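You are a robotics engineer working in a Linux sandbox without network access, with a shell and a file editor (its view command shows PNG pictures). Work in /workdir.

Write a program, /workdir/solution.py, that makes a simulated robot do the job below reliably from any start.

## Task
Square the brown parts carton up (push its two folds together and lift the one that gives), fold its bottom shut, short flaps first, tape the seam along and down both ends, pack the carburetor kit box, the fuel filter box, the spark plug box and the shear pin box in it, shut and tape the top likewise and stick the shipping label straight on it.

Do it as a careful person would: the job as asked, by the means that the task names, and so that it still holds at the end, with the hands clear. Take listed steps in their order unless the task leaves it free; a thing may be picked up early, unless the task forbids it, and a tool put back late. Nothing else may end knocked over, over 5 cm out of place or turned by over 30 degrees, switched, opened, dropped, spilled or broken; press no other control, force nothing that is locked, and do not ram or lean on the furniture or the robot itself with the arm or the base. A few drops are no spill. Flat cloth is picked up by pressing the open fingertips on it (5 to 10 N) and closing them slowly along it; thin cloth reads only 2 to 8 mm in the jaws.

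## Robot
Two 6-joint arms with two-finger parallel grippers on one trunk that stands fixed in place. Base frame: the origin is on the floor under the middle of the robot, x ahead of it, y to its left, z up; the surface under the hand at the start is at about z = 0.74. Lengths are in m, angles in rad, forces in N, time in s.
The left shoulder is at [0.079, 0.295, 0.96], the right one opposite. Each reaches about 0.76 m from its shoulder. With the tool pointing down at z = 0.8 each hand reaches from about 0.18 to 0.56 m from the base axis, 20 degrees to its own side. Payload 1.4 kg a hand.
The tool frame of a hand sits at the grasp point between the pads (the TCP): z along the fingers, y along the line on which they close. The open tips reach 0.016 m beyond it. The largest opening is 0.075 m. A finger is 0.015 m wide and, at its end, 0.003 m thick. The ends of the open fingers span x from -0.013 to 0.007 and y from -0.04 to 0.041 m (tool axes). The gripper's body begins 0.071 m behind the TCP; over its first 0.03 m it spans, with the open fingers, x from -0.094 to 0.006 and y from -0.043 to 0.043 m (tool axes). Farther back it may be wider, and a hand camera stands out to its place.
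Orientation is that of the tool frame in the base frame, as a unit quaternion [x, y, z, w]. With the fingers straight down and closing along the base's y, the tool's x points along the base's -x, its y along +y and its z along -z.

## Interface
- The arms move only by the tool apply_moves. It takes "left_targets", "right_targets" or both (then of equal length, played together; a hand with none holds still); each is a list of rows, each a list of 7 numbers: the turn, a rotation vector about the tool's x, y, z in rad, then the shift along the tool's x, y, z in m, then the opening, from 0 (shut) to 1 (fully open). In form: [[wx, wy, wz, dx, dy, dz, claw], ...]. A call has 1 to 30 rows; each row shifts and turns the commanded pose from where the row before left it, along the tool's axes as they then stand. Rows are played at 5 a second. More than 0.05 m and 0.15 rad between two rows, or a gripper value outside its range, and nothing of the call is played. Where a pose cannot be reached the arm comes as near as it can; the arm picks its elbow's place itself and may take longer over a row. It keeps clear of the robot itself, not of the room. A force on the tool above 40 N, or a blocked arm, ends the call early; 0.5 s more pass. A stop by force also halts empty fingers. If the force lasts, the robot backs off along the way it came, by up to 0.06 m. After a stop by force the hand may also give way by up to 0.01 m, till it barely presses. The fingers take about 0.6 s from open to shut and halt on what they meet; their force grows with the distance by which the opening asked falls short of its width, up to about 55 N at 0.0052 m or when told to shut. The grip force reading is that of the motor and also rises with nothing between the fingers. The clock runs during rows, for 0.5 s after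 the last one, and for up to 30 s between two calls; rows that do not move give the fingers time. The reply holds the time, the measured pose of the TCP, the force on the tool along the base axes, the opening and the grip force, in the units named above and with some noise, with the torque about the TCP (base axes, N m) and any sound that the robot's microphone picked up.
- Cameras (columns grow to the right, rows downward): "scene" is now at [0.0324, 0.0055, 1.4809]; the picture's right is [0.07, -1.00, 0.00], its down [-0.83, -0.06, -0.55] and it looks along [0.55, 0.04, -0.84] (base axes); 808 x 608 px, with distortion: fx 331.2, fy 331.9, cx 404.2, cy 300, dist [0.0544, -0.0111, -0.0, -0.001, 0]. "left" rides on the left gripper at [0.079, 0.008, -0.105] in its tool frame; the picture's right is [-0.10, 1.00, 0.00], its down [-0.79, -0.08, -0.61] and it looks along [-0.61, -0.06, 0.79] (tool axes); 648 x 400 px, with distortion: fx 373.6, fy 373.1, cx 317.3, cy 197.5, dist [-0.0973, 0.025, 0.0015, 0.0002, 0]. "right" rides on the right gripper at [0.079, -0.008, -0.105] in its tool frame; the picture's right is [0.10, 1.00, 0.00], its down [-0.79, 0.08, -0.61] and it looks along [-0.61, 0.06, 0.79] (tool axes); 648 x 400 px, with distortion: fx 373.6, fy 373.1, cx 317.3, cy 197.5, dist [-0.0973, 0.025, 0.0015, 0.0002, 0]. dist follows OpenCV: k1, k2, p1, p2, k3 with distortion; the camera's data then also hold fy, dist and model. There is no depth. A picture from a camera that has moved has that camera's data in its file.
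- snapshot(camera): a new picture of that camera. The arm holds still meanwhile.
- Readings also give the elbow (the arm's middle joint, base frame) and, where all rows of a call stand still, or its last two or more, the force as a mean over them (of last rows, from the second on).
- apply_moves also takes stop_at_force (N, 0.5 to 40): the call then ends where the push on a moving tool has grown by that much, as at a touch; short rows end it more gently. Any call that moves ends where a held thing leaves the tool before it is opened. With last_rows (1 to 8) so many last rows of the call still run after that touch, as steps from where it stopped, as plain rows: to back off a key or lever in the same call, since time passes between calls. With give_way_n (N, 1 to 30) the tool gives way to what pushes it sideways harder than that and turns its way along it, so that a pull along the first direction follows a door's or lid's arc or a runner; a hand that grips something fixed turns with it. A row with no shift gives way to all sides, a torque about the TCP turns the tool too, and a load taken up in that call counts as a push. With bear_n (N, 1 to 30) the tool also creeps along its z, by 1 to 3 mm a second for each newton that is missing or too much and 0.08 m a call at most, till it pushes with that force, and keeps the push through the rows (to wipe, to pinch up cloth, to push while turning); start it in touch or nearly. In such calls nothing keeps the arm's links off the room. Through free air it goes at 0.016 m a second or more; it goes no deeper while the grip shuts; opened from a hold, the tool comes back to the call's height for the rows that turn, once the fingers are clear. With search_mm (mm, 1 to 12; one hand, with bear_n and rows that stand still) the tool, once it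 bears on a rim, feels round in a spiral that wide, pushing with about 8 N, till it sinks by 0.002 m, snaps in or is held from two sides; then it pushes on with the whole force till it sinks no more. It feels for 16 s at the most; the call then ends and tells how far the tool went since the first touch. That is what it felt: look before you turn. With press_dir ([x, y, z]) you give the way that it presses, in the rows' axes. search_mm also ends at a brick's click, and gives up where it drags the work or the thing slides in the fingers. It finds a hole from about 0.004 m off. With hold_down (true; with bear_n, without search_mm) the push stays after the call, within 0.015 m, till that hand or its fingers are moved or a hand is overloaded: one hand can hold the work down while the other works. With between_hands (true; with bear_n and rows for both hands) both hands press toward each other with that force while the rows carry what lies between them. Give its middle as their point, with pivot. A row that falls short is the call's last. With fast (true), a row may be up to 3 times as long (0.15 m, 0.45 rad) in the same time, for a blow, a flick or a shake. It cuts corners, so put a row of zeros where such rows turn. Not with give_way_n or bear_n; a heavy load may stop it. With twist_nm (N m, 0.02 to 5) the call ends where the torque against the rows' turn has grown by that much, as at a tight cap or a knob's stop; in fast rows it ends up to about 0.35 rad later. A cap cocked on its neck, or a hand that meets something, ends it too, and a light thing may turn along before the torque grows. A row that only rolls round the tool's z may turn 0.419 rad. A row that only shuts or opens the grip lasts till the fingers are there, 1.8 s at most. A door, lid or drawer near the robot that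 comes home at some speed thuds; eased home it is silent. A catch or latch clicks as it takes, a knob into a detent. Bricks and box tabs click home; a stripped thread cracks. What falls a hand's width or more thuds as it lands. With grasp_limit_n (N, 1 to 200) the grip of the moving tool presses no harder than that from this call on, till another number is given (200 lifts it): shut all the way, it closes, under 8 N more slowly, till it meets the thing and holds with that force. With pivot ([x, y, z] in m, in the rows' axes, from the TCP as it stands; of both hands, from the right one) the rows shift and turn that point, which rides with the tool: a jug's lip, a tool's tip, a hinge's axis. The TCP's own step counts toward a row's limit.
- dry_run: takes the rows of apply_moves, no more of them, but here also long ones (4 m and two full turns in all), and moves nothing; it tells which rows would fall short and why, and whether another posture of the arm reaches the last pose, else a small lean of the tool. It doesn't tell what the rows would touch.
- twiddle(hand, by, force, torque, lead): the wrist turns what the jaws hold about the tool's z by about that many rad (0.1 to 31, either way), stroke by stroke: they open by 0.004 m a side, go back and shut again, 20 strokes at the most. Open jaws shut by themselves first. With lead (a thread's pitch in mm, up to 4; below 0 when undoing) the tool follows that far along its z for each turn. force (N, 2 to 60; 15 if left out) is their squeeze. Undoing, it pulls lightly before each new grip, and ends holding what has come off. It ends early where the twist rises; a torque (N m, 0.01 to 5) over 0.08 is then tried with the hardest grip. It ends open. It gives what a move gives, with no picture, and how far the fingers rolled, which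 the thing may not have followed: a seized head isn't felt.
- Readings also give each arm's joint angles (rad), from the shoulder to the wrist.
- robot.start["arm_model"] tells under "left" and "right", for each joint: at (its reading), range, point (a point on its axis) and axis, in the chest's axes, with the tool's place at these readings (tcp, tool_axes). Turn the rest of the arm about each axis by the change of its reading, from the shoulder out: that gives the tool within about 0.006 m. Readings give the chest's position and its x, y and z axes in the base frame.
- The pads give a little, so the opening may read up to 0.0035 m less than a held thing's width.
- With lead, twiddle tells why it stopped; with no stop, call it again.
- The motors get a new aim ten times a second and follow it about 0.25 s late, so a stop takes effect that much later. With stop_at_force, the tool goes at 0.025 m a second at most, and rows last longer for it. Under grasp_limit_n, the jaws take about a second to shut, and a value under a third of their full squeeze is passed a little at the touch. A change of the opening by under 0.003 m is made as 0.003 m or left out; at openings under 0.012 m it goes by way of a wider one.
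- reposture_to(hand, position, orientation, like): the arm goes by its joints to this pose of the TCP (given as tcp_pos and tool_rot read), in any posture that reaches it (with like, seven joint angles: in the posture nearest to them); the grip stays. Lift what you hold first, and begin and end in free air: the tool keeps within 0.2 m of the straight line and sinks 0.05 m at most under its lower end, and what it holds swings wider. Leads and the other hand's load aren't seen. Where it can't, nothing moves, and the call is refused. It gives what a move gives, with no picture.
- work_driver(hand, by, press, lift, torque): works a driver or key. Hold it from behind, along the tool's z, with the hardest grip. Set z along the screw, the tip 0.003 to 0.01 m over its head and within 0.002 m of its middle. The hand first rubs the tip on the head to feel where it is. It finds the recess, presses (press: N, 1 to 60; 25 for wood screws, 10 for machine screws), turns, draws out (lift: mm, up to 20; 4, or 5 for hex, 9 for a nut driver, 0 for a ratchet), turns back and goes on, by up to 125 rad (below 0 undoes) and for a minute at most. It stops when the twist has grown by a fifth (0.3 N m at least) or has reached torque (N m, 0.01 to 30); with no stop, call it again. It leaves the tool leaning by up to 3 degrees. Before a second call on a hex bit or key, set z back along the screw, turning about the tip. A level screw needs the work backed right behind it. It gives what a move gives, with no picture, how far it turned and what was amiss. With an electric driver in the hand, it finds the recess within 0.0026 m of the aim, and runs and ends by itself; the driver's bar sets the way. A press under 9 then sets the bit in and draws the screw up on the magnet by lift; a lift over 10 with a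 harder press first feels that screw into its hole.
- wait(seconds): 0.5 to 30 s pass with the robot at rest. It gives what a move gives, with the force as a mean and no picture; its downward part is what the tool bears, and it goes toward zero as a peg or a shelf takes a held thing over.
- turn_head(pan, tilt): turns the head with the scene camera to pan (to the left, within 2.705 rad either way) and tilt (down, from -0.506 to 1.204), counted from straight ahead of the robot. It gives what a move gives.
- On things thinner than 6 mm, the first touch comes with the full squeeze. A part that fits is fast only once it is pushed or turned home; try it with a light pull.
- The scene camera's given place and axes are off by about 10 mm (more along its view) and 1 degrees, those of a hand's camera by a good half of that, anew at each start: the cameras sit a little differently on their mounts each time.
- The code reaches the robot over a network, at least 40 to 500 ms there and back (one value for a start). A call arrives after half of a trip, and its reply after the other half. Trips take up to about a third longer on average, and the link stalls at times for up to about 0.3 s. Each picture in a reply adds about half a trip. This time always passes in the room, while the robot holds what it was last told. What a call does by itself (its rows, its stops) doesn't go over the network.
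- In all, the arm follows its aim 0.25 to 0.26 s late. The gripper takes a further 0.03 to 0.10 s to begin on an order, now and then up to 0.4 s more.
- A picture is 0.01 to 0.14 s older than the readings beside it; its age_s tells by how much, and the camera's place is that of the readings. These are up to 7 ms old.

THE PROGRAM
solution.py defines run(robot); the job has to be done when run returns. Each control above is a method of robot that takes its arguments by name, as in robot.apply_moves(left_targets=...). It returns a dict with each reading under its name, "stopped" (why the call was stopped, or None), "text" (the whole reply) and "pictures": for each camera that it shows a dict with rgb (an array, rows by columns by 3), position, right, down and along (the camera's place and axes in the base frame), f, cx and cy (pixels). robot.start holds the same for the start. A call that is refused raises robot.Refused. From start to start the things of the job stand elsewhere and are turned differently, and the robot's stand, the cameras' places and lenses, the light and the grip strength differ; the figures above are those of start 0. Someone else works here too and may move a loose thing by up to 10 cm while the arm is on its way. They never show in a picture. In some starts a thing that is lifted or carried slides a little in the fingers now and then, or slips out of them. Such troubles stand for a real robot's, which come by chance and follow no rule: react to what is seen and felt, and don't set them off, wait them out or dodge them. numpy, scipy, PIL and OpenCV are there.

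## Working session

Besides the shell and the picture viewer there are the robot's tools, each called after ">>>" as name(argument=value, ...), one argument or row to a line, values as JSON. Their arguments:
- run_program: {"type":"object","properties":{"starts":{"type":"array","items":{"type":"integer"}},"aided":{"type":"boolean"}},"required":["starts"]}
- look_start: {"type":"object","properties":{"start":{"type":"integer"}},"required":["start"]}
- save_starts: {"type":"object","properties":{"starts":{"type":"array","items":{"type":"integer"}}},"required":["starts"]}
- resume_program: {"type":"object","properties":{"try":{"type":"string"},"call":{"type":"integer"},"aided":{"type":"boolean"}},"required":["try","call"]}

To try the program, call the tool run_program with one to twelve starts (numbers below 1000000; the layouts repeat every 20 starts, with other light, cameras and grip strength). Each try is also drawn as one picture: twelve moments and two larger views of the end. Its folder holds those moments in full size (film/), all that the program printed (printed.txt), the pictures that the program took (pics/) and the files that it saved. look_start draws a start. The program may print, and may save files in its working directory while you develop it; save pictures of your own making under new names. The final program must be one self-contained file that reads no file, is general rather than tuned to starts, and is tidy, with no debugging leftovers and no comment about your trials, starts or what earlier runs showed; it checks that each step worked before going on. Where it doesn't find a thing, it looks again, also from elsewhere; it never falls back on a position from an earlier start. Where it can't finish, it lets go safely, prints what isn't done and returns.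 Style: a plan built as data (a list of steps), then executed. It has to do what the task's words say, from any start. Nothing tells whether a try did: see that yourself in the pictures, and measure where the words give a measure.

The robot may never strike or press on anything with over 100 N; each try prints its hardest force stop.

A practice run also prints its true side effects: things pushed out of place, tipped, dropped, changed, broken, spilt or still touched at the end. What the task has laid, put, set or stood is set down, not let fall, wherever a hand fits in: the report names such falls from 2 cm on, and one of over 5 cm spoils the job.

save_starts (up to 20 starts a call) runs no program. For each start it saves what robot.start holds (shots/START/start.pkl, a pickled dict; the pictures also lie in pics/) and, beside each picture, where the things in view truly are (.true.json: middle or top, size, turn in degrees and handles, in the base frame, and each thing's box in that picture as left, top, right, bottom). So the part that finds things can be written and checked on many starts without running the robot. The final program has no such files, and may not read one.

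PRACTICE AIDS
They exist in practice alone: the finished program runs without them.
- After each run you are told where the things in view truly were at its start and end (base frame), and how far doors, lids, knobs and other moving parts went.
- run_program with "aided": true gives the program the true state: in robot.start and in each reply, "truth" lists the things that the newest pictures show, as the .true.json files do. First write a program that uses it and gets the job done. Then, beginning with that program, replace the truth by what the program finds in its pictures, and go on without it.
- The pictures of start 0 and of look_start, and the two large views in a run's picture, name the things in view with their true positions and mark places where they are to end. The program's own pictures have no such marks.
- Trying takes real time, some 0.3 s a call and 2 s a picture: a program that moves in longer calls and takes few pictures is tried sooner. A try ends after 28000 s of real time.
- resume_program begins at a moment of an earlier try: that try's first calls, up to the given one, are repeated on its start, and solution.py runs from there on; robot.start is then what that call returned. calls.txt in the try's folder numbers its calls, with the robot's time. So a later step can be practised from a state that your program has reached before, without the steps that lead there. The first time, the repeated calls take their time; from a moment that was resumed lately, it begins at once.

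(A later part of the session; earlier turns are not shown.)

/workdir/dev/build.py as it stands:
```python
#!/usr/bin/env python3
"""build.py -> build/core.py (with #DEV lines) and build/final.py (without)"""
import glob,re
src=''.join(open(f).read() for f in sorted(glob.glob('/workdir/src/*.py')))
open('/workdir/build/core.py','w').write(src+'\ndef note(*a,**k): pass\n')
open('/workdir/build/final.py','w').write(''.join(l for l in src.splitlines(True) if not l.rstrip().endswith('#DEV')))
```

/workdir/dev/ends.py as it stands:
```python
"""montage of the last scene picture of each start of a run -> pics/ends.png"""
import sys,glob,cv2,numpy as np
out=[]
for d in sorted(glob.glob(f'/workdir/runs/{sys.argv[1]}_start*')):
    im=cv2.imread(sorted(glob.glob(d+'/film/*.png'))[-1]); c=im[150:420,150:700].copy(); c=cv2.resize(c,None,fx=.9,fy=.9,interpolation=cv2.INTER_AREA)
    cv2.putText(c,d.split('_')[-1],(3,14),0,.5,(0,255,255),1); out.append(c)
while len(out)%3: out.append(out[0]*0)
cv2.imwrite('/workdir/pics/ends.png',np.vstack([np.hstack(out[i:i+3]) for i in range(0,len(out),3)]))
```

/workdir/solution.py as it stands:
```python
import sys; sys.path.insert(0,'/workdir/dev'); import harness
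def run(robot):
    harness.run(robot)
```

```bash
cd /workdir; grep -n "ease" src/62_square.py; sed -n 1,80p src/62_square.py
```

```text
14:def raising_ease(job, flat):
28:    """The ease and the goals for a fingertip that presses along these points. It only grips up to a tilt of 30."""
68:        eases, tracks = zip(*[one(arm, ahead) for arm in arms])
69:        return min(eases), dict(zip(arms, tracks))
72:    note('drag', spot.place, float(spot.bearing), ease)  #DEV
91:        return min(raising_ease(job, spot), 10 * room(spot) + .1, .35) - .6 * flat.way_to(spot) - 30 * max(0, squeeze)
101:        note('ease', raising_ease(job, job.flat))  #DEV
102:        if raising_ease(job, job.flat) > wanted:
109:    """Bring the fingertip against the flap, or under it if it is partly raised; returns where its crease is.
139:    crease, force, last = meet_edge(body, flat, nail), 7, None
145:        reached = atan((right.point(NAIL) - crease)[2], (crease - right.point(NAIL)) @ ahead)
146:        note('flap', reached, size(right.point(NAIL) - crease), force)  #DEV
147:        if last is not None and last < 25 and reached > last + 35 and size(right.point(NAIL) - crease) > .065:
157:                       right: [replace(nail, place=crease + Carton.FLAP * ray(target), push=push)]}, step=.01)
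172:    """The right hand on the raised flap, given the left end of its crease and its wall's axes."""
195:    body.release(right, hold.grip)
# ---------------------------------------------------------------------------------------------
# Squaring the carton
# ---------------------------------------------------------------------------------------------

NAIL = vec(0, WIDEST / 2, .016)      # the inner face of one open fingertip
PINNING = 16


def pin_and_nail(flat):
    return (Goal(flat.point(.015, -.03, .012), tool(flat.bearing - 88, 33, -85), 0),
            Goal(flat.point(-.155, -.075, 0), tool(flat.bearing + 15, 28, -76), 1, at=NAIL))


def raising_ease(job, flat):
    """How easy it is to raise and take the flap of the flat carton, if it lies like this.

    Turned to the right, it brings the two hands too near each other.
    """
    (left, right), (pin, nail), blocks = job.body.arms, pin_and_nail(flat), job.blocks(job.flat)
    hold = flap_hold(flat.point(-.053, .03, .009), spin(Z, flat.bearing), 44, grip=.85)
    return min(10 * job.table.inset(nail.place), (flat.bearing + 19) / 40,
               left.comfort(replace(pin, push=-PINNING * Z), blocks),
               *(right.comfort(goal, blocks) for goal in (nail, replace(nail, push=-5 * Z), nail.shifted(Z * .05),
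                                                          hold, hold.shifted(-hold.turn[:, 2] * .055))))


def drag_track(arm, points, blocks):
    """The ease and the goals for a fingertip that presses along these points. It only grips up to a tilt of 30."""
    pull = 2.8 * unit(points[-1] - points[0] + 1e-6)
    turns = [tool(-arm.side * bearing, tilt, -arm.side * roll) for bearing, tilt, roll in (
        (0, 10, 0), (20, 20, 0), (20, 30, 0), (50, 30, 0), (50, 30, 85), (80, 30, 85))]
    tracks = [[Goal(point, turn, 0, pull - 8 * Z) for point in points] for turn in turns]
    return easiest((min(.3, *(arm.comfort(goal, blocks) for goal in (goals[0], goals[-1]))), goals) for goals in tracks)


def easiest(choices):
    return max(choices, key=lambda choice: choice[0])


def drag(job, thing, tracks):
    """Press fingertips on a thing and slide it along {arm: [goal, ...]}."""
    body = job.body
    for arm, goals in tracks.items():
        job.travel(arm, goals[0].shifted(Z * .04, push=NOTHING))
    job.confirm(thing)
    body.move({arm: [replace(goals[0], push=push) for push in (NOTHING, -8 * Z)] for arm, goals in tracks.items()},
              step=.01)
    lag = dict.fromkeys(tracks, NOTHING)
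    for k in [*range(1, max(map(len, tracks.values()))), -1]:
        body.move({arm: [goals[k].shifted(lag[arm])] for arm, goals in tracks.items()}, step=.01)
        misses = {arm: goals[k].place - arm.point() for arm, goals in tracks.items()}
        if any(size(miss) > .03 or miss[2] > .011 for miss in misses.values()):
            break
        lag = {arm: (lag[arm] + .6 * at_height(miss, 0)).clip(-.02, .02) for arm, miss in misses.items()}
    body.move({arm: [arm.here(), arm.here().shifted(Z * .05)] for arm in tracks}, step=.015)


def drag_flat(job, spot):
    """Slide the flat carton to a spot, under a fingertip of each hand."""
    arms, flat, blocks = job.body.arms, job.flat, job.blocks(job.flat)
    poses = [flat.toward(spot, share) for share in np.linspace(0, 1, 2 + int(flat.way_to(spot) / .03))]

    def one(arm, ahead):
        return easiest(drag_track(arm, [pose.point(ahead, arm.side * aside, .011) for pose in poses], blocks)
                       for aside in (.085, .12, .06))

    def both(ahead):
        eases, tracks = zip(*[one(arm, ahead) for arm in arms])
        return min(eases), dict(zip(arms, tracks))

    _, tracks = easiest(map(both, (0, .04, -.04, .09, -.085)))
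    note('drag', spot.place, float(spot.bearing), ease)  #DEV
    drag(job, flat, tracks)
    flat.place, flat.bearing = spot.place, spot.bearing
    job.park()


def flat_spot(job):
    """The best spot for the flat carton. If need be, it nudges a box aside."""
    flat, fixed = job.flat, [block for block in job.blocks(job.flat, *job.boxes) if block.half[2]]
```

```bash
cd /workdir; sed -i "s/    note('drag', spot.place, float(spot.bearing), ease)  #DEV/    note('drag', spot.place, float(spot.bearing))  #DEV/" src/62_square.py; python3 dev/build.py; python3 dev/lint.py; cp build/final.py solution.py; cp build/final.py keep/final_119.py; rm -rf keep/src_119; cp -r src keep/src_119; wc solution.py
```

```text
  2825  15868 131964 solution.py
```

>>> run_program(
  starts=[142,143,144,145,146,147,148,149,150,151,152,153],
)

```text
start 142: the program ran to its end; ended at 1385 s after 749 calls; force stops 0; side effects: none; picture: runs/119_start142/film.png
truly, at the start (base frame, m): brown parts carton middle [0.359, -0.049, 0.742], turned -71.0 degrees; carburetor kit box middle [0.316, 0.298, 0.757], turned 180.0 degrees; brown parts carton inside top [0.315, -0.064, 0.818], turned -71.0 degrees; fuel filter box middle [0.542, 0.258, 0.761], turned -8.0 degrees; spark plug box middle [0.3, 0.145, 0.753], turned -114.0 degrees; shear pin box middle [0.535, 0.149, 0.755], turned -52.0 degrees; shipping label middle [0.666, -0.315, 0.815], turned -95.0 degrees; brown parts carton front bottom flap middle [0.273, -0.078, 0.742], turned to 0.0 degrees (shut 90.0, open 0.0); brown parts carton left bottom flap middle [0.267, -0.049, 0.748], turned to 0.0 degrees (shut 90.0, open 0.0); brown parts carton left wall middle [0.349, -0.02, 0.748], turned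 to 2.0 degrees (shut 90.0, open 0.0); brown parts carton back bottom flap middle [0.322, -0.22, 0.751], turned to 0.0 degrees (shut 90.0, open 0.0); brown parts carton back wall middle [0.408, -0.19, 0.751], turned to 178.0 degrees (shut 90.0, open 0.0); brown parts carton left top flap middle [0.432, 0.008, 0.748], turned to 0.0 degrees (shut 90.0, open 0.0); brown parts carton front top flap middle [0.446, -0.019, 0.742], turned to 0.0 degrees (shut 90.0, open 0.0); brown parts carton back top flap middle [0.495, -0.16, 0.751], turned to 0.0 degrees (shut 90.0, open 0.0); red tape gun middle [0.433, -0.41, 0.769], turned -2.0 degrees
truly, at the end (base frame, m): brown parts carton middle [0.434, 0.12, 0.795], turned 8.0 degrees; shear pin box middle [0.497, 0.085, 0.762], turned 11.0 degrees; shipping label middle [0.447, 0.076, 0.85], turned -83.0 degrees; red tape gun middle [0.434, -0.409, 0.769], turned -3.0 degrees
truly, parts that move: brown parts carton front bottom flap turns from 90 (shut) to 0 (open) degrees: 0 at the start, 0 to 90.3 on the way, 90 at the end; brown parts carton left bottom flap turns from 90 (shut) to 0 (open) degrees: 0 at the start, 0 to 149.4 on the way, 89.8 at the end; brown parts carton left wall turns from 90 (shut) to 0 (open) degrees: 2 at the start, 2 to 135 on the way, 87.4 at the end; brown parts carton back bottom flap turns from 90 (shut) to 0 (open) degrees: 0 at the start, -57.7 to 90.3 on the way, 90 at the end; brown parts carton back wall turns from 90 (shut) to 0 (open) degrees: 178 at the start, 45 to 178 on the way, 92.6 at the end; brown parts carton left top flap turns from 90 (shut) to 0 (open) degrees: 0 at the start, -71.1 to 135.3 on the way, 89.9 at the end; brown parts carton front top flap turns from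 90 (shut) to 0 (open) degrees: 0 at the start, 0 to 90.3 on the way, 90.2 at the end; brown parts carton back top flap turns from 90 (shut) to 0 (open) degrees: 0 at the start, -1.4 to 90.3 on the way, 90.2 at the end
The carton is packed, taped and labelled.

start 143: the program ran to its end; ended at 1579 s after 849 calls; force stops 0; side effects: none; picture: runs/119_start143/film.png
truly, at the start (base frame, m): brown parts carton middle [0.38, 0.039, 0.742], turned -104.0 degrees; carburetor kit box middle [0.379, 0.309, 0.757], turned 57.0 degrees; brown parts carton inside top [0.335, 0.051, 0.818], turned -104.0 degrees; fuel filter box middle [0.516, 0.23, 0.761], turned -168.0 degrees; spark plug box middle [0.216, 0.236, 0.753], turned -124.0 degrees; shear pin box middle [0.267, 0.447, 0.755], turned 1.0 degrees; shipping label middle [0.514, -0.214, 0.815], turned -105.0 degrees; brown parts carton back bottom flap middle [0.255, -0.084, 0.751], turned to 0.0 degrees (shut 90.0, open 0.0); brown parts carton back wall middle [0.343, -0.106, 0.751], turned to 178.0 degrees (shut 90.0, open 0.0); brown parts carton front bottom flap middle [0.292, 0.062, 0.742], turned to 0.0 degrees (shut 90.0, open 0.0); brown parts carton left bottom flap middle [0.303, 0.09, 0.748], turned to 0.0 degrees (shut 90.0, open 0.0); brown parts carton left wall middle [0.388, 0.068, 0.748], turned to 2.0 degrees (shut 90.0, open 0.0); brown parts carton back top flap middle [0.432, -0.129, 0.751], turned to 0.0 degrees (shut 90.0, open 0.0); brown parts carton front top flap middle [0.469, 0.016, 0.742], turned to 0.0 degrees (shut 90.0, open 0.0); brown parts carton left top flap middle [0.472, 0.047, 0.748], turned to 0.0 degrees (shut 90.0, open 0.0); label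 feeder middle [0.539, -0.221, 0.777], turned -105.0 degrees
truly, at the end (base frame, m): brown parts carton middle [0.426, 0.165, 0.795], turned 11.0 degrees; brown parts carton inside top [0.44, 0.089, 0.748], turned 11.0 degrees; shear pin box middle [0.487, 0.131, 0.762], turned 10.0 degrees; shipping label middle [0.437, 0.123, 0.85], turned -80.0 degrees; red tape gun middle [0.352, -0.395, 0.769], turned -5.0 degrees
truly, parts that move: brown parts carton back bottom flap turns from 90 (shut) to 0 (open) degrees: 0 at the start, -55.3 to 90.3 on the way, 90 at the end; brown parts carton back wall turns from 90 (shut) to 0 (open) degrees: 178 at the start, 45 to 178 on the way, 92.4 at the end; brown parts carton front bottom flap turns from 90 (shut) to 0 (open) degrees: 0 at the start, 0 to 90.3 on the way, 90 at the end; brown parts carton left bottom flap turns from 90 (shut) to 0 (open) degrees: 0 at the start, 0 to 151.2 on the way, 89.8 at the end; brown parts carton left wall turns from 90 (shut) to 0 (open) degrees: 2 at the start, 2 to 135 on the way, 87.6 at the end; brown parts carton back top flap turns from 90 (shut) to 0 (open) degrees: 0 at the start, -0.3 to 90.3 on the way, 90.2 at the end; brown parts carton front top flap turns from 90 (shut) to 0 (open) degrees: 0 at the start, -0.7 to 90.3 on the way, 90.3 at the end; brown parts carton left top flap turns from 90 (shut) to 0 (open) degrees: 0 at the start, -73.6 to 135.3 on the way, 89.9 at the end
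Trying to take the carton by that flap: the flap is not between the fingers.
The carton is packed, taped and labelled.

start 144: the program ran to its end; ended at 1380 s after 718 calls; force stops 0; side effects: none; picture: runs/119_start144/film.png
truly, at the start (base frame, m): brown parts carton middle [0.486, 0.032, 0.742], turned -103.0 degrees; carburetor kit box middle [0.486, 0.302, 0.757], turned 117.0 degrees; brown parts carton inside top [0.44, 0.043, 0.818], turned -103.0 degrees; fuel filter box middle [0.503, 0.441, 0.761], turned -79.0 degrees; spark plug box middle [0.37, 0.311, 0.753], turned -159.0 degrees; shear pin box middle [0.416, 0.464, 0.755], turned 71.0 degrees; shipping label middle [0.674, -0.242, 0.815], turned -92.0 degrees; brown parts carton back bottom flap middle [0.363, -0.092, 0.751], turned to 0.0 degrees (shut 90.0, open 0.0); brown parts carton front bottom flap middle [0.397, 0.053, 0.742], turned to 0.0 degrees (shut 90.0, open 0.0); brown parts carton left bottom flap middle [0.408, 0.082, 0.748], turned to 0.0 degrees (shut 90.0, open 0.0); brown parts carton back wall middle [0.452, -0.113, 0.751], turned to 178.0 degrees (shut 90.0, open 0.0); brown parts carton left wall middle [0.493, 0.062, 0.748], turned to 2.0 degrees (shut 90.0, open 0.0); brown parts carton back top flap middle [0.54, -0.134, 0.751], turned to 0.0 degrees (shut 90.0, open 0.0); brown parts carton front top flap middle [0.575, 0.012, 0.742], turned to 0.0 degrees (shut 90.0, open 0.0); brown parts carton left top flap middle [0.578, 0.042, 0.748], turned to 0.0 degrees (shut 90.0, open 0.0); red tape gun middle [0.424, -0.353, 0.769], turned 1.0 degrees
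truly, at the end (base frame, m): brown parts carton middle [0.431, 0.118, 0.795], turned 9.0 degrees; shear pin box middle [0.492, 0.085, 0.762], turned 10.0 degrees; shipping label middle [0.443, 0.073, 0.85], turned -81.0 degrees; red tape gun middle [0.422, -0.351, 0.769], turned 1.0 degrees
truly, parts that move: brown parts carton back bottom flap turns from 90 (shut) to 0 (open) degrees: 0 at the start, -80.7 to 90.3 on the way, 90 at the end; brown parts carton front bottom flap turns from 90 (shut) to 0 (open) degrees: 0 at the start, 0 to 90.3 on the way, 90 at the end; brown parts carton left bottom flap turns from 90 (shut) to 0 (open) degrees: 0 at the start, 0 to 149.4 on the way, 89.8 at the end; brown parts carton back wall turns from 90 (shut) to 0 (open) degrees: 178 at the start, 45 to 178 on the way, 92.5 at the end; brown parts carton left wall turns from 90 (shut) to 0 (open) degrees: 2 at the start, 2 to 135 on the way, 87.5 at the end; brown parts carton back top flap turns from 90 (shut) to 0 (open) degrees: 0 at the start, -0.8 to 90.3 on the way, 90.2 at the end; brown parts carton front top flap turns from 90 (shut) to 0 (open) degrees: 0 at the start, -0.6 to 90.3 on the way, 90.3 at the end; brown parts carton left top flap turns from 90 (shut) to 0 (open) degrees: 0 at the start, -68.4 to 135.3 on the way, 90 at the end
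Trying to pack the spark plug box: a move ended early (stopped in row 6 (left hand): the held thing left the tool; the commanded pose is now the measured one).
The carton is packed, taped and labelled.

start 145: the program ran to its end; ended at 1362 s after 715 calls; force stops 0; side effects: none; picture: runs/119_start145/film.png
truly, at the start (base frame, m): brown parts carton middle [0.43, -0.035, 0.742], turned -90.0 degrees; carburetor kit box middle [0.529, 0.322, 0.757], turned -129.0 degrees; brown parts carton inside top [0.383, -0.035, 0.818], turned -90.0 degrees; fuel filter box middle [0.48, 0.202, 0.761], turned 113.0 degrees; spark plug box middle [0.34, 0.181, 0.753], turned -32.0 degrees; shear pin box middle [0.321, 0.377, 0.755], turned -175.0 degrees; shipping label middle [0.6, -0.355, 0.815], turned -90.0 degrees; brown parts carton front bottom flap middle [0.339, -0.035, 0.742], turned to 0.0 degrees (shut 90.0, open 0.0); brown parts carton left bottom flap middle [0.343, -0.005, 0.748], turned to 0.0 degrees (shut 90.0, open 0.0); brown parts carton back bottom flap middle [0.339, -0.185, 0.751], turned to 0.0 degrees (shut 90.0, open 0.0); brown parts carton left wall middle [0.43, -0.005, 0.748], turned to 2.0 degrees (shut 90.0, open 0.0); brown parts carton back wall middle [0.43, -0.185, 0.751], turned to 178.0 degrees (shut 90.0, open 0.0); brown parts carton left top flap middle [0.517, -0.005, 0.748], turned to 0.0 degrees (shut 90.0, open 0.0); brown parts carton front top flap middle [0.521, -0.035, 0.742], turned to 0.0 degrees (shut 90.0, open 0.0); brown parts carton back top flap middle [0.521, -0.185, 0.751], turned to 0.0 degrees (shut 90.0, open 0.0); label feeder middle [0.626, -0.355, 0.777], turned -90.0 degrees
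truly, at the end (base frame, m): brown parts carton middle [0.431, 0.116, 0.795], turned 10.0 degrees; shear pin box middle [0.489, 0.08, 0.762], turned -169.0 degrees; shipping label middle [0.44, 0.073, 0.85], turned -80.0 degrees; red tape gun middle [0.434, -0.487, 0.769], turned 2.0 degrees
truly, parts that move: brown parts carton front bottom flap turns from 90 (shut) to 0 (open) degrees: 0 at the start, 0 to 90.4 on the way, 90 at the end; brown parts carton left bottom flap turns from 90 (shut) to 0 (open) degrees: 0 at the start, 0 to 151.7 on the way, 89.8 at the end; brown parts carton back bottom flap turns from 90 (shut) to 0 (open) degrees: 0 at the start, -59.1 to 90.4 on the way, 90 at the end; brown parts carton left wall turns from 90 (shut) to 0 (open) degrees: 2 at the start, 2 to 135 on the way, 88.1 at the end; brown parts carton back wall turns from 90 (shut) to 0 (open) degrees: 178 at the start, 45 to 178 on the way, 91.9 at the end; brown parts carton left top flap turns from 90 (shut) to 0 (open) degrees: 0 at the start, -61.7 to 135.3 on the way, 89.9 at the end; brown parts carton front top flap turns from 90 (shut) to 0 (open) degrees: 0 at the start, 0 to 90.3 on the way, 90.2 at the end; brown parts carton back top flap turns from 90 (shut) to 0 (open) degrees: 0 at the start, -1.1 to 90.3 on the way, 90.2 at the end
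The carton is packed, taped and labelled.

start 146: the program ran to its end; ended at 1795 s after 938 calls; force stops 0; side effects: none; picture: runs/119_start146/film.png
truly, at the start (base frame, m): carburetor kit box middle [0.629, 0.15, 0.757], turned 6.0 degrees; brown parts carton inside top [0.249, -0.147, 0.818], turned -104.0 degrees; fuel filter box middle [0.513, 0.075, 0.761], turned -151.0 degrees; spark plug box middle [0.345, 0.072, 0.753], turned -134.0 degrees; shear pin box middle [0.519, 0.231, 0.755], turned -135.0 degrees; shipping label middle [0.223, -0.471, 0.815], turned -147.0 degrees; brown parts carton back top flap middle [0.348, -0.326, 0.751], turned to 0.0 degrees (shut 90.0, open 0.0); brown parts carton back wall middle [0.259, -0.304, 0.751], turned to 178.0 degrees (shut 90.0, open 0.0); brown parts carton front top flap middle [0.384, -0.181, 0.742], turned to 0.0 degrees (shut 90.0, open 0.0); brown parts carton left top flap middle [0.387, -0.151, 0.748], turned to 0.0 degrees (shut 90.0, open 0.0); brown parts carton left wall middle [0.302, -0.129, 0.748], turned to 2.0 degrees (shut 90.0, open 0.0); brown parts carton back bottom flap middle [0.17, -0.282, 0.751], turned to 0.0 degrees (shut 90.0, open 0.0); brown parts carton front bottom flap middle [0.207, -0.137, 0.742], turned to 0.0 degrees (shut 90.0, open 0.0); brown parts carton left bottom flap middle [0.218, -0.108, 0.748], turned to 0.0 degrees (shut 90.0, open 0.0); label feeder middle [0.238, -0.493, 0.777], turned -147.0 degrees; carton leaflet middle [0.614, -0.409, 0.873], turned -137.0 degrees
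truly, at the end (base frame, m): brown parts carton middle [0.427, 0.091, 0.795], turned 10.0 degrees; brown parts carton inside top [0.44, 0.016, 0.748], turned 10.0 degrees; shear pin box middle [0.48, 0.055, 0.762], turned -171.0 degrees; shipping label middle [0.434, 0.049, 0.85], turned -79.0 degrees; label feeder middle [0.238, -0.493, 0.777], turned -147.0 degrees; red tape gun middle [0.067, -0.584, 0.769], turned -36.0 degrees; carton leaflet middle [0.614, -0.409, 0.873], turned -137.0 degrees
truly, parts that move: brown parts carton back top flap turns from 90 (shut) to 0 (open) degrees: 0 at the start, -0.7 to 90.3 on the way, 90.2 at the end; brown parts carton back wall turns from 90 (shut) to 0 (open) degrees: 178 at the start, 45 to 178 on the way, 92.5 at the end; brown parts carton front top flap turns from 90 (shut) to 0 (open) degrees: 0 at the start, -1.2 to 90.3 on the way, 90.3 at the end; brown parts carton left top flap turns from 90 (shut) to 0 (open) degrees: 0 at the start, -72.7 to 135.3 on the way, 90 at the end; brown parts carton left wall turns from 90 (shut) to 0 (open) degrees: 2 at the start, 2 to 135 on the way, 87.5 at the end; brown parts carton back bottom flap turns from 90 (shut) to 0 (open) degrees: 0 at the start, -77.8 to 90.3 on the way, 90.1 at the end; brown parts carton front bottom flap turns from 90 (shut) to 0 (open) degrees: 0 at the start, 0 to 90.3 on the way, 90 at the end; brown parts carton left bottom flap turns from 90 (shut) to 0 (open) degrees: 0 at the start, 0 to 149.3 on the way, 89.8 at the end
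Trying to pack the fuel filter box: the fuel filter box is not where it was.
The carton is packed, taped and labelled.

start 147: the program ran to its end; ended at 1442 s after 799 calls; force stops 0; side effects: none; picture: runs/119_start147/film.png
truly, at the start (base frame, m): brown parts carton middle [0.458, -0.125, 0.742], turned -104.0 degrees; carburetor kit box middle [0.542, 0.147, 0.757], turned -168.0 degrees; brown parts carton inside top [0.413, -0.114, 0.818], turned -104.0 degrees; fuel filter box middle [0.665, -0.044, 0.761], turned -176.0 degrees; spark plug box middle [0.385, 0.133, 0.753], turned -159.0 degrees; shear pin box middle [0.52, 0.288, 0.755], turned 14.0 degrees; shipping label middle [0.706, -0.412, 0.815], turned -69.0 degrees; brown parts carton back bottom flap middle [0.334, -0.248, 0.751], turned to 0.0 degrees (shut 90.0, open 0.0); brown parts carton front bottom flap middle [0.37, -0.103, 0.742], turned to 0.0 degrees (shut 90.0, open 0.0); brown parts carton left bottom flap middle [0.381, -0.075, 0.748], turned to 0.0 degrees (shut 90.0, open 0.0); brown parts carton back wall middle [0.422, -0.27, 0.751], turned to 178.0 degrees (shut 90.0, open 0.0); brown parts carton left wall middle [0.466, -0.096, 0.748], turned to 2.0 degrees (shut 90.0, open 0.0); brown parts carton back top flap middle [0.511, -0.293, 0.751], turned to 0.0 degrees (shut 90.0, open 0.0); brown parts carton front top flap middle [0.547, -0.147, 0.742], turned to 0.0 degrees (shut 90.0, open 0.0); brown parts carton left top flap middle [0.551, -0.117, 0.748], turned to 0.0 degrees (shut 90.0, open 0.0)
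truly, at the end (base frame, m): brown parts carton middle [0.429, 0.116, 0.795], turned 11.0 degrees; shear pin box middle [0.495, 0.081, 0.762], turned 13.0 degrees; shipping label middle [0.44, 0.073, 0.85], turned -79.0 degrees; red tape gun middle [0.537, -0.568, 0.769], turned 3.0 degrees
truly, parts that move: brown parts carton back bottom flap turns from 90 (shut) to 0 (open) degrees: 0 at the start, -80.4 to 90.3 on the way, 90.1 at the end; brown parts carton front bottom flap turns from 90 (shut) to 0 (open) degrees: 0 at the start, 0 to 90.3 on the way, 90 at the end; brown parts carton left bottom flap turns from 90 (shut) to 0 (open) degrees: 0 at the start, 0 to 149.8 on the way, 89.7 at the end; brown parts carton back wall turns from 90 (shut) to 0 (open) degrees: 178 at the start, 45 to 178 on the way, 92.6 at the end; brown parts carton left wall turns from 90 (shut) to 0 (open) degrees: 2 at the start, 2 to 135 on the way, 87.4 at the end; brown parts carton back top flap turns from 90 (shut) to 0 (open) degrees: 0 at the start, -1.4 to 90.3 on the way, 90.2 at the end; brown parts carton front top flap turns from 90 (shut) to 0 (open) degrees: 0 at the start, -0.9 to 90.3 on the way, 90.2 at the end; brown parts carton left top flap turns from 90 (shut) to 0 (open) degrees: 0 at the start, -59.2 to 135.4 on the way, 89.9 at the end
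Trying to pack the spark plug box: a move ended early (stopped in row 6 (left hand): the held thing left the tool; the commanded pose is now the measured one).
Trying to put the tape gun back: a move ended early (stopped in row 8 (right hand): the held thing left the tool; the commanded pose is now the measured one).
The carton is packed, taped and labelled.

start 148: the program ran to its end; ended at 1290 s after 697 calls; force stops 0; side effects: none; picture: runs/119_start148/film.png
truly, at the start (base frame, m): brown parts carton middle [0.43, 0.015, 0.742], turned -90.0 degrees; carburetor kit box middle [0.516, 0.378, 0.757], turned -5.0 degrees; brown parts carton inside top [0.383, 0.015, 0.818], turned -90.0 degrees; fuel filter box middle [0.53, 0.284, 0.761], turned -42.0 degrees; spark plug box middle [0.313, 0.286, 0.753], turned 172.0 degrees; shear pin box middle [0.327, 0.404, 0.755], turned -26.0 degrees; shipping label middle [0.6, -0.305, 0.815], turned -90.0 degrees; brown parts carton front bottom flap middle [0.339, 0.015, 0.742], turned to 0.0 degrees (shut 90.0, open 0.0); brown parts carton left bottom flap middle [0.343, 0.045, 0.748], turned to 0.0 degrees (shut 90.0, open 0.0); brown parts carton back bottom flap middle [0.339, -0.135, 0.751], turned to 0.0 degrees (shut 90.0, open 0.0); brown parts carton left wall middle [0.43, 0.045, 0.748], turned to 2.0 degrees (shut 90.0, open 0.0); brown parts carton back wall middle [0.43, -0.135, 0.751], turned to 178.0 degrees (shut 90.0, open 0.0); brown parts carton left top flap middle [0.517, 0.045, 0.748], turned to 0.0 degrees (shut 90.0, open 0.0); brown parts carton front top flap middle [0.521, 0.015, 0.742], turned to 0.0 degrees (shut 90.0, open 0.0); brown parts carton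 back top flap middle [0.521, -0.135, 0.751], turned to 0.0 degrees (shut 90.0, open 0.0)
truly, at the end (base frame, m): brown parts carton middle [0.439, 0.106, 0.795], turned 12.0 degrees; shear pin box middle [0.494, 0.074, 0.762], turned 14.0 degrees; shipping label middle [0.447, 0.065, 0.85], turned -77.0 degrees; red tape gun middle [0.441, -0.435, 0.769], turned 6.0 degrees
truly, parts that move: brown parts carton front bottom flap turns from 90 (shut) to 0 (open) degrees: 0 at the start, -4.6 to 90.4 on the way, 90 at the end; brown parts carton left bottom flap turns from 90 (shut) to 0 (open) degrees: 0 at the start, 0 to 153.6 on the way, 89.8 at the end; brown parts carton back bottom flap turns from 90 (shut) to 0 (open) degrees: 0 at the start, -72 to 90.3 on the way, 90 at the end; brown parts carton left wall turns from 90 (shut) to 0 (open) degrees: 2 at the start, 2 to 135 on the way, 87.4 at the end; brown parts carton back wall turns from 90 (shut) to 0 (open) degrees: 178 at the start, 45 to 178 on the way, 92.6 at the end; brown parts carton left top flap turns from 90 (shut) to 0 (open) degrees: 0 at the start, -82.6 to 135.3 on the way, 89.9 at the end; brown parts carton front top flap turns from 90 (shut) to 0 (open) degrees: 0 at the start, 0 to 90.3 on the way, 90.2 at the end; brown parts carton back top flap turns from 90 (shut) to 0 (open) degrees: 0 at the start, -1.3 to 90.3 on the way, 90.2 at the end
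The carton is packed, taped and labelled.

start 149: the program ran to its end; ended at 1308 s after 769 calls; force stops 0; side effects: none; picture: runs/119_start149/film.png
truly, at the start (base frame, m): brown parts carton middle [0.348, -0.061, 0.742], turned -62.0 degrees; carburetor kit box middle [0.454, 0.253, 0.757], turned -48.0 degrees; brown parts carton inside top [0.307, -0.084, 0.818], turned -62.0 degrees; fuel filter box middle [0.443, 0.149, 0.761], turned -173.0 degrees; spark plug box middle [0.263, 0.163, 0.753], turned -167.0 degrees; shear pin box middle [0.296, 0.345, 0.755], turned 51.0 degrees; shipping label middle [0.609, -0.359, 0.815], turned -93.0 degrees; brown parts carton back wall middle [0.42, -0.193, 0.751], turned to 178.0 degrees (shut 90.0, open 0.0); brown parts carton back bottom flap middle [0.339, -0.237, 0.751], turned to 0.0 degrees (shut 90.0, open 0.0); brown parts carton back top flap middle [0.5, -0.15, 0.751], turned to 0.0 degrees (shut 90.0, open 0.0); brown parts carton front bottom flap middle [0.268, -0.105, 0.742], turned to 0.0 degrees (shut 90.0, open 0.0); brown parts carton left wall middle [0.334, -0.035, 0.748], turned to 2.0 degrees (shut 90.0, open 0.0); brown parts carton left bottom flap middle [0.257, -0.076, 0.748], turned to 0.0 degrees (shut 90.0, open 0.0); brown parts carton front top flap middle [0.429, -0.018, 0.742], turned to 0.0 degrees (shut 90.0, open 0.0); brown parts carton left top flap middle [0.411, 0.007, 0.748], turned to 0.0 degrees (shut 90.0, open 0.0); label feeder middle [0.635, -0.36, 0.777], turned -93.0 degrees
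truly, at the end (base frame, m): brown parts carton middle [0.436, 0.021, 0.795], turned -26.0 degrees; shear pin box middle [0.457, -0.04, 0.762], turned -26.0 degrees; shipping label middle [0.609, -0.359, 0.815], turned -93.0 degrees
truly, parts that move: brown parts carton back wall turns from 90 (shut) to 0 (open) degrees: 178 at the start, 45 to 178 on the way, 92.6 at the end; brown parts carton back bottom flap turns from 90 (shut) to 0 (open) degrees: 0 at the start, -50.6 to 90.3 on the way, 90.2 at the end; brown parts carton back top flap turns from 90 (shut) to 0 (open) degrees: 0 at the start, -2.7 to 90.3 on the way, 90.3 at the end; brown parts carton front bottom flap turns from 90 (shut) to 0 (open) degrees: 0 at the start, -4 to 90.3 on the way, 90 at the end; brown parts carton left wall turns from 90 (shut) to 0 (open) degrees: 2 at the start, 2 to 135 on the way, 87.4 at the end; brown parts carton left bottom flap turns from 90 (shut) to 0 (open) degrees: 0 at the start, 0 to 152.2 on the way, 89.8 at the end; brown parts carton front top flap turns from 90 (shut) to 0 (open) degrees: 0 at the start, 0 to 90.3 on the way, 90.3 at the end; brown parts carton left top flap turns from 90 (shut) to 0 (open) degrees: 0 at the start, -78.4 to 135.3 on the way, 90 at the end
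Trying to lay the tape gun down: a move ended early (stopped in row 26 (right hand): the held thing left the tool; the commanded pose is now the measured one).
Trying to put the tape gun back: the tape gun is not to be seen.
Trying to put the tape gun back: the tape gun is not to be seen.
Trying to put the tape gun back: the tape gun is not to be seen.
Trying to put the tape gun back: the tape gun is not to be seen.
Trying to put the tape gun back: the tape gun is not to be seen.
Not done: put the tape gun back; turn the carton for the label; take the label; lay the label on the carton; press the label on.

start 150: the program ran to its end; ended at 1552 s after 754 calls; force stops 0; side effects: none; picture: runs/119_start150/film.png
truly, at the start (base frame, m): brown parts carton middle [0.272, -0.085, 0.742], turned -78.0 degrees; carburetor kit box middle [0.481, 0.024, 0.757], turned 22.0 degrees; brown parts carton inside top [0.226, -0.094, 0.818], turned -78.0 degrees; fuel filter box middle [0.421, 0.347, 0.761], turned 62.0 degrees; spark plug box middle [0.3, 0.142, 0.753], turned -81.0 degrees; shear pin box middle [0.273, 0.265, 0.755], turned -81.0 degrees; shipping label middle [0.565, -0.389, 0.815], turned -80.0 degrees; brown parts carton back top flap middle [0.392, -0.213, 0.751], turned to 0.0 degrees (shut 90.0, open 0.0); brown parts carton back wall middle [0.303, -0.231, 0.751], turned to 178.0 degrees (shut 90.0, open 0.0); brown parts carton front top flap middle [0.361, -0.066, 0.742], turned to 0.0 degrees (shut 90.0, open 0.0); brown parts carton left top flap middle [0.351, -0.037, 0.748], turned to 0.0 degrees (shut 90.0, open 0.0); brown parts carton left wall middle [0.266, -0.055, 0.748], turned to 2.0 degrees (shut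 90.0, open 0.0); brown parts carton back bottom flap middle [0.213, -0.25, 0.751], turned to 0.0 degrees (shut 90.0, open 0.0); brown parts carton front bottom flap middle [0.183, -0.104, 0.742], turned to 0.0 degrees (shut 90.0, open 0.0); brown parts carton left bottom flap middle [0.18, -0.073, 0.748], turned to 0.0 degrees (shut 90.0, open 0.0); red tape gun middle [0.328, -0.419, 0.769], turned -6.0 degrees
truly, at the end (base frame, m): brown parts carton middle [0.431, 0.116, 0.795], turned 10.0 degrees; shear pin box middle [0.493, 0.081, 0.762], turned 13.0 degrees; shipping label middle [0.442, 0.075, 0.85], turned -81.0 degrees; red tape gun middle [0.329, -0.416, 0.769], turned -6.0 degrees; label feeder middle [0.591, -0.384, 0.777], turned -80.0 degrees
truly, parts that move: brown parts carton back top flap turns from 90 (shut) to 0 (open) degrees: 0 at the start, -0.9 to 90.3 on the way, 90.2 at the end; brown parts carton back wall turns from 90 (shut) to 0 (open) degrees: 178 at the start, 45 to 178 on the way, 92.6 at the end; brown parts carton front top flap turns from 90 (shut) to 0 (open) degrees: 0 at the start, 0 to 90.3 on the way, 90.2 at the end; brown parts carton left top flap turns from 90 (shut) to 0 (open) degrees: 0 at the start, -70.1 to 135.3 on the way, 89.9 at the end; brown parts carton left wall turns from 90 (shut) to 0 (open) degrees: 2 at the start, 2 to 135 on the way, 87.4 at the end; brown parts carton back bottom flap turns from 90 (shut) to 0 (open) degrees: 0 at the start, -78 to 90.3 on the way, 90 at the end; brown parts carton front bottom flap turns from 90 (shut) to 0 (open) degrees: 0 at the start, 0 to 90.4 on the way, 90 at the end; brown parts carton left bottom flap turns from 90 (shut) to 0 (open) degrees: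 0 at the start, 0 to 153 on the way, 89.8 at the end
The carton is packed, taped and labelled.

start 151: the program ran to its end; ended at 1327 s after 763 calls; force stops 0; side effects: none; picture: runs/119_start151/film.png
truly, at the start (base frame, m): brown parts carton middle [0.373, -0.058, 0.742], turned -119.0 degrees; carburetor kit box middle [0.488, 0.278, 0.757], turned 83.0 degrees; brown parts carton inside top [0.332, -0.035, 0.818], turned -119.0 degrees; fuel filter box middle [0.453, 0.157, 0.761], turned -93.0 degrees; spark plug box middle [0.355, 0.337, 0.753], turned -129.0 degrees; shear pin box middle [0.375, 0.135, 0.755], turned 122.0 degrees; shipping label middle [0.595, -0.313, 0.815], turned -100.0 degrees; brown parts carton left bottom flap middle [0.312, 0.011, 0.748], turned to 0.0 degrees (shut 90.0, open 0.0); red tape gun middle [0.379, -0.37, 0.769], turned 2.0 degrees; brown parts carton front bottom flap middle [0.294, -0.014, 0.742], turned to 0.0 degrees (shut 90.0, open 0.0); brown parts carton left wall middle [0.388, -0.032, 0.748], turned to 2.0 degrees (shut 90.0, open 0.0); brown parts carton right top flap middle [0.362, -0.258, 0.744], turned to -0.0 degrees (shut 90.0, open 0.0); brown parts carton back top flap middle [0.38, -0.233, 0.751], turned to 0.0 degrees (shut 90.0, open 0.0); brown parts carton right wall middle [0.286, -0.215, 0.744], turned to 2.0 degrees (shut 90.0, open 0.0); brown parts carton left top flap middle [0.464, -0.074, 0.748], turned to 0.0 degrees (shut 90.0, open 0.0); brown parts carton back wall middle [0.301, -0.189, 0.751], turned to 178.0 degrees (shut 90.0, open 0.0)
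truly, at the end (base frame, m): brown parts carton middle [0.43, 0.111, 0.795], turned 9.0 degrees; brown parts carton inside top [0.441, 0.035, 0.748], turned 9.0 degrees; shear pin box middle [0.495, 0.074, 0.762], turned -171.0 degrees; shipping label middle [0.437, 0.067, 0.85], turned -82.0 degrees; red tape gun middle [0.392, -0.372, 0.769], turned 2.0 degrees
truly, parts that move: brown parts carton left bottom flap turns from 90 (shut) to 0 (open) degrees: 0 at the start, 0 to 149.5 on the way, 89.8 at the end; brown parts carton front bottom flap turns from 90 (shut) to 0 (open) degrees: 0 at the start, 0 to 90.3 on the way, 90 at the end; brown parts carton left wall turns from 90 (shut) to 0 (open) degrees: 2 at the start, 2 to 135 on the way, 87.6 at the end; brown parts carton right top flap turns from 90 (shut) to 0 (open) degrees: -0 at the start, -0.3 to 148.4 on the way, 89.9 at the end; brown parts carton back top flap turns from 90 (shut) to 0 (open) degrees: 0 at the start, -0.8 to 90.3 on the way, 90.2 at the end; brown parts carton right wall turns from 90 (shut) to 0 (open) degrees: 2 at the start, 2 to 89.3 on the way, 87.6 at the end; brown parts carton left top flap turns from 90 (shut) to 0 (open) degrees: 0 at the start, -63.1 to 135.3 on the way, 89.9 at the end; brown parts carton back wall turns from 90 (shut) to 0 (open) degrees: 178 at the start, 45 to 178 on the way, 92.4 at the end
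Trying to put the tape gun back: a move ended early (stopped in row 6 (right hand): the held thing left the tool; the commanded pose is now the measured one).
The carton is packed, taped and labelled.

start 152: the program ran to its end; ended at 1338 s after 742 calls; force stops 0; side effects: none; picture: runs/119_start152/film.png
truly, at the start (base frame, m): carburetor kit box middle [0.422, 0.247, 0.757], turned -101.0 degrees; brown parts carton inside top [0.375, 0.012, 0.818], turned -82.0 degrees; fuel filter box middle [0.404, 0.355, 0.761], turned 0.0 degrees; spark plug box middle [0.221, 0.347, 0.753], turned -162.0 degrees; shear pin box middle [0.278, 0.185, 0.755], turned 44.0 degrees; shipping label middle [0.392, -0.353, 0.815], turned -91.0 degrees; red tape gun middle [0.346, -0.522, 0.769], turned 6.0 degrees; label feeder middle [0.418, -0.353, 0.777], turned -91.0 degrees; brown parts carton right bottom flap middle [0.36, -0.172, 0.744], turned to -0.0 degrees (shut 90.0, open 0.0); brown parts carton back bottom flap middle [0.352, -0.142, 0.751], turned to 0.0 degrees (shut 90.0, open 0.0); brown parts carton right wall middle [0.447, -0.16, 0.744], turned to 2.0 degrees (shut 90.0, open 0.0); brown parts carton back wall middle [0.443, -0.13, 0.751], turned to 178.0 degrees (shut 90.0, open 0.0); brown parts carton back top flap middle [0.533, -0.117, 0.751], turned to 0.0 degrees (shut 90.0, open 0.0)
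truly, at the end (base frame, m): brown parts carton middle [0.431, 0.113, 0.795], turned 10.0 degrees; brown parts carton inside top [0.444, 0.038, 0.748], turned 10.0 degrees; shear pin box middle [0.489, 0.078, 0.762], turned 10.0 degrees; shipping label middle [0.442, 0.072, 0.85], turned -79.0 degrees; red tape gun middle [0.346, -0.521, 0.769], turned 8.0 degrees; label feeder middle [0.418, -0.353, 0.777], turned -91.0 degrees
truly, parts that move: brown parts carton right bottom flap turns from 90 (shut) to 0 (open) degrees: -0 at the start, -0 to 145.7 on the way, 89.7 at the end; brown parts carton back bottom flap turns from 90 (shut) to 0 (open) degrees: 0 at the start, -85.3 to 90.4 on the way, 90 at the end; brown parts carton right wall turns from 90 (shut) to 0 (open) degrees: 2 at the start, 2 to 91.1 on the way, 87.4 at the end; brown parts carton back wall turns from 90 (shut) to 0 (open) degrees: 178 at the start, 45 to 178 on the way, 92.6 at the end; brown parts carton back top flap turns from 90 (shut) to 0 (open) degrees: 0 at the start, -1.1 to 90.3 on the way, 90.2 at the end; brown parts carton left bottom flap turns from 90 (shut) to 0 (open) degrees: 0 at the start, 0 to 153.6 on the way, 89.8 at the end; brown parts carton left wall turns from 90 (shut) to 0 (open) degrees: 2 at the start, 2 to 135 on the way, 87.4 at the end; brown parts carton front bottom flap turns from 90 (shut) to 0 (open) degrees: 0 at the start, 0 to 90.4 on the way, 90 at the end
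Trying to move the boxes out of the way: the carburetor kit box is not where it was.
The carton is packed, taped and labelled.

start 153: the program ran to its end; ended at 1296 s after 732 calls; force stops 0; side effects: none; picture: runs/119_start153/film.png
truly, at the start (base frame, m): brown parts carton middle [0.38, 0.065, 0.742], turned -90.0 degrees; carburetor kit box middle [0.384, 0.374, 0.757], turned -177.0 degrees; brown parts carton inside top [0.333, 0.065, 0.818], turned -90.0 degrees; fuel filter box middle [0.339, 0.259, 0.761], turned -61.0 degrees; spark plug box middle [0.286, 0.465, 0.753], turned 158.0 degrees; shear pin box middle [0.547, 0.32, 0.755], turned -17.0 degrees; shipping label middle [0.55, -0.255, 0.815], turned -90.0 degrees; brown parts carton back bottom flap middle [0.289, -0.085, 0.751], turned to 0.0 degrees (shut 90.0, open 0.0); brown parts carton front bottom flap middle [0.289, 0.065, 0.742], turned to 0.0 degrees (shut 90.0, open 0.0); brown parts carton back wall middle [0.38, -0.085, 0.751], turned to 178.0 degrees (shut 90.0, open 0.0); brown parts carton left bottom flap middle [0.293, 0.095, 0.748], turned to 0.0 degrees (shut 90.0, open 0.0); brown parts carton left wall middle [0.38, 0.095, 0.748], turned to 2.0 degrees (shut 90.0, open 0.0); brown parts carton back top flap middle [0.471, -0.085, 0.751], turned to 0.0 degrees (shut 90.0, open 0.0); brown parts carton front top flap middle [0.471, 0.065, 0.742], turned to 0.0 degrees (shut 90.0, open 0.0); brown parts carton left top flap middle [0.467, 0.095, 0.748], turned to 0.0 degrees (shut 90.0, open 0.0); label feeder middle [0.576, -0.255, 0.777], turned -90.0 degrees
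truly, at the end (base frame, m): brown parts carton middle [0.43, 0.114, 0.795], turned 8.0 degrees; shear pin box middle [0.486, 0.08, 0.762], turned 9.0 degrees; shipping label middle [0.439, 0.072, 0.85], turned -81.0 degrees; red tape gun middle [0.382, -0.39, 0.769], turned 3.0 degrees
truly, parts that move: brown parts carton back bottom flap turns from 90 (shut) to 0 (open) degrees: 0 at the start, -44 to 90.3 on the way, 90 at the end; brown parts carton front bottom flap turns from 90 (shut) to 0 (open) degrees: 0 at the start, -1 to 90.3 on the way, 90 at the end; brown parts carton back wall turns from 90 (shut) to 0 (open) degrees: 178 at the start, 45 to 178 on the way, 92.4 at the end; brown parts carton left bottom flap turns from 90 (shut) to 0 (open) degrees: 0 at the start, 0 to 150.3 on the way, 89.8 at the end; brown parts carton left wall turns from 90 (shut) to 0 (open) degrees: 2 at the start, 2 to 135 on the way, 87.6 at the end; brown parts carton back top flap turns from 90 (shut) to 0 (open) degrees: 0 at the start, -1 to 90.3 on the way, 90.2 at the end; brown parts carton front top flap turns from 90 (shut) to 0 (open) degrees: 0 at the start, 0 to 90.3 on the way, 90.2 at the end; brown parts carton left top flap turns from 90 (shut) to 0 (open) degrees: 0 at the start, -74.4 to 135.3 on the way, 89.9 at the end
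Trying to pack the fuel filter box: the fuel filter box is not where it was.
The carton is packed, taped and labelled.
```

```bash
cd /workdir; python3 dev/ends.py 119; ls runs/119_start149 runs/119_start149/film; cat runs/119_start149/printed.txt; tail -40 runs/119_start149/calls.txt | cut -c1-200
```

```text
runs/119_start149:
calls.txt
film
film.png
pics
printed.txt
solution.py

runs/119_start149/film:
00_0s.png
01_405s.png
02_626s.png
03_817s.png
04_950s.png
05_1105s.png
06_1156s.png
07_1203s.png
08_1226s.png
09_1249s.png
10_1275s.png
11_1308s.png
Trying to lay the tape gun down: a move ended early (stopped in row 26 (right hand): the held thing left the tool; the commanded pose is now the measured one).
Trying to put the tape gun back: the tape gun is not to be seen.
Trying to put the tape gun back: the tape gun is not to be seen.
Trying to put the tape gun back: the tape gun is not to be seen.
Trying to put the tape gun back: the tape gun is not to be seen.
Trying to put the tape gun back: the tape gun is not to be seen.
Not done: put the tape gun back; turn the carton for the label; take the label; lay the label on the carton; press the label on.
730 1233.8 s apply_moves
731 1235.5 s apply_moves
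732 1236.8 s apply_moves
733 1238.0 s apply_moves
734 1238.1 s snapshot
735 1239.6 s turn_head
736 1239.7 s snapshot
737 1241.6 s turn_head
738 1241.7 s snapshot
739 1243.8 s turn_head
740 1248.5 s apply_moves
741 1248.6 s snapshot
742 1253.3 s apply_moves
743 1255.7 s turn_head
744 1260.3 s apply_moves
745 1260.4 s snapshot
746 1265.1 s apply_moves
747 1266.8 s turn_head
748 1268.6 s apply_moves
749 1270.5 s apply_moves
750 1271.7 s apply_moves
751 1272.9 s apply_moves
752 1273.0 s snapshot
753 1274.6 s turn_head
754 1274.6 s snapshot
755 1276.5 s turn_head
756 1276.6 s snapshot
757 1278.8 s turn_head
758 1283.4 s apply_moves
759 1283.5 s snapshot
760 1288.2 s apply_moves
761 1290.6 s turn_head
762 1295.3 s apply_moves
763 1295.3 s snapshot
764 1300.1 s apply_moves
765 1302.0 s turn_head
766 1303.8 s apply_moves
767 1305.6 s apply_moves
768 1306.8 s apply_moves
769 1308.0 s apply_moves
```

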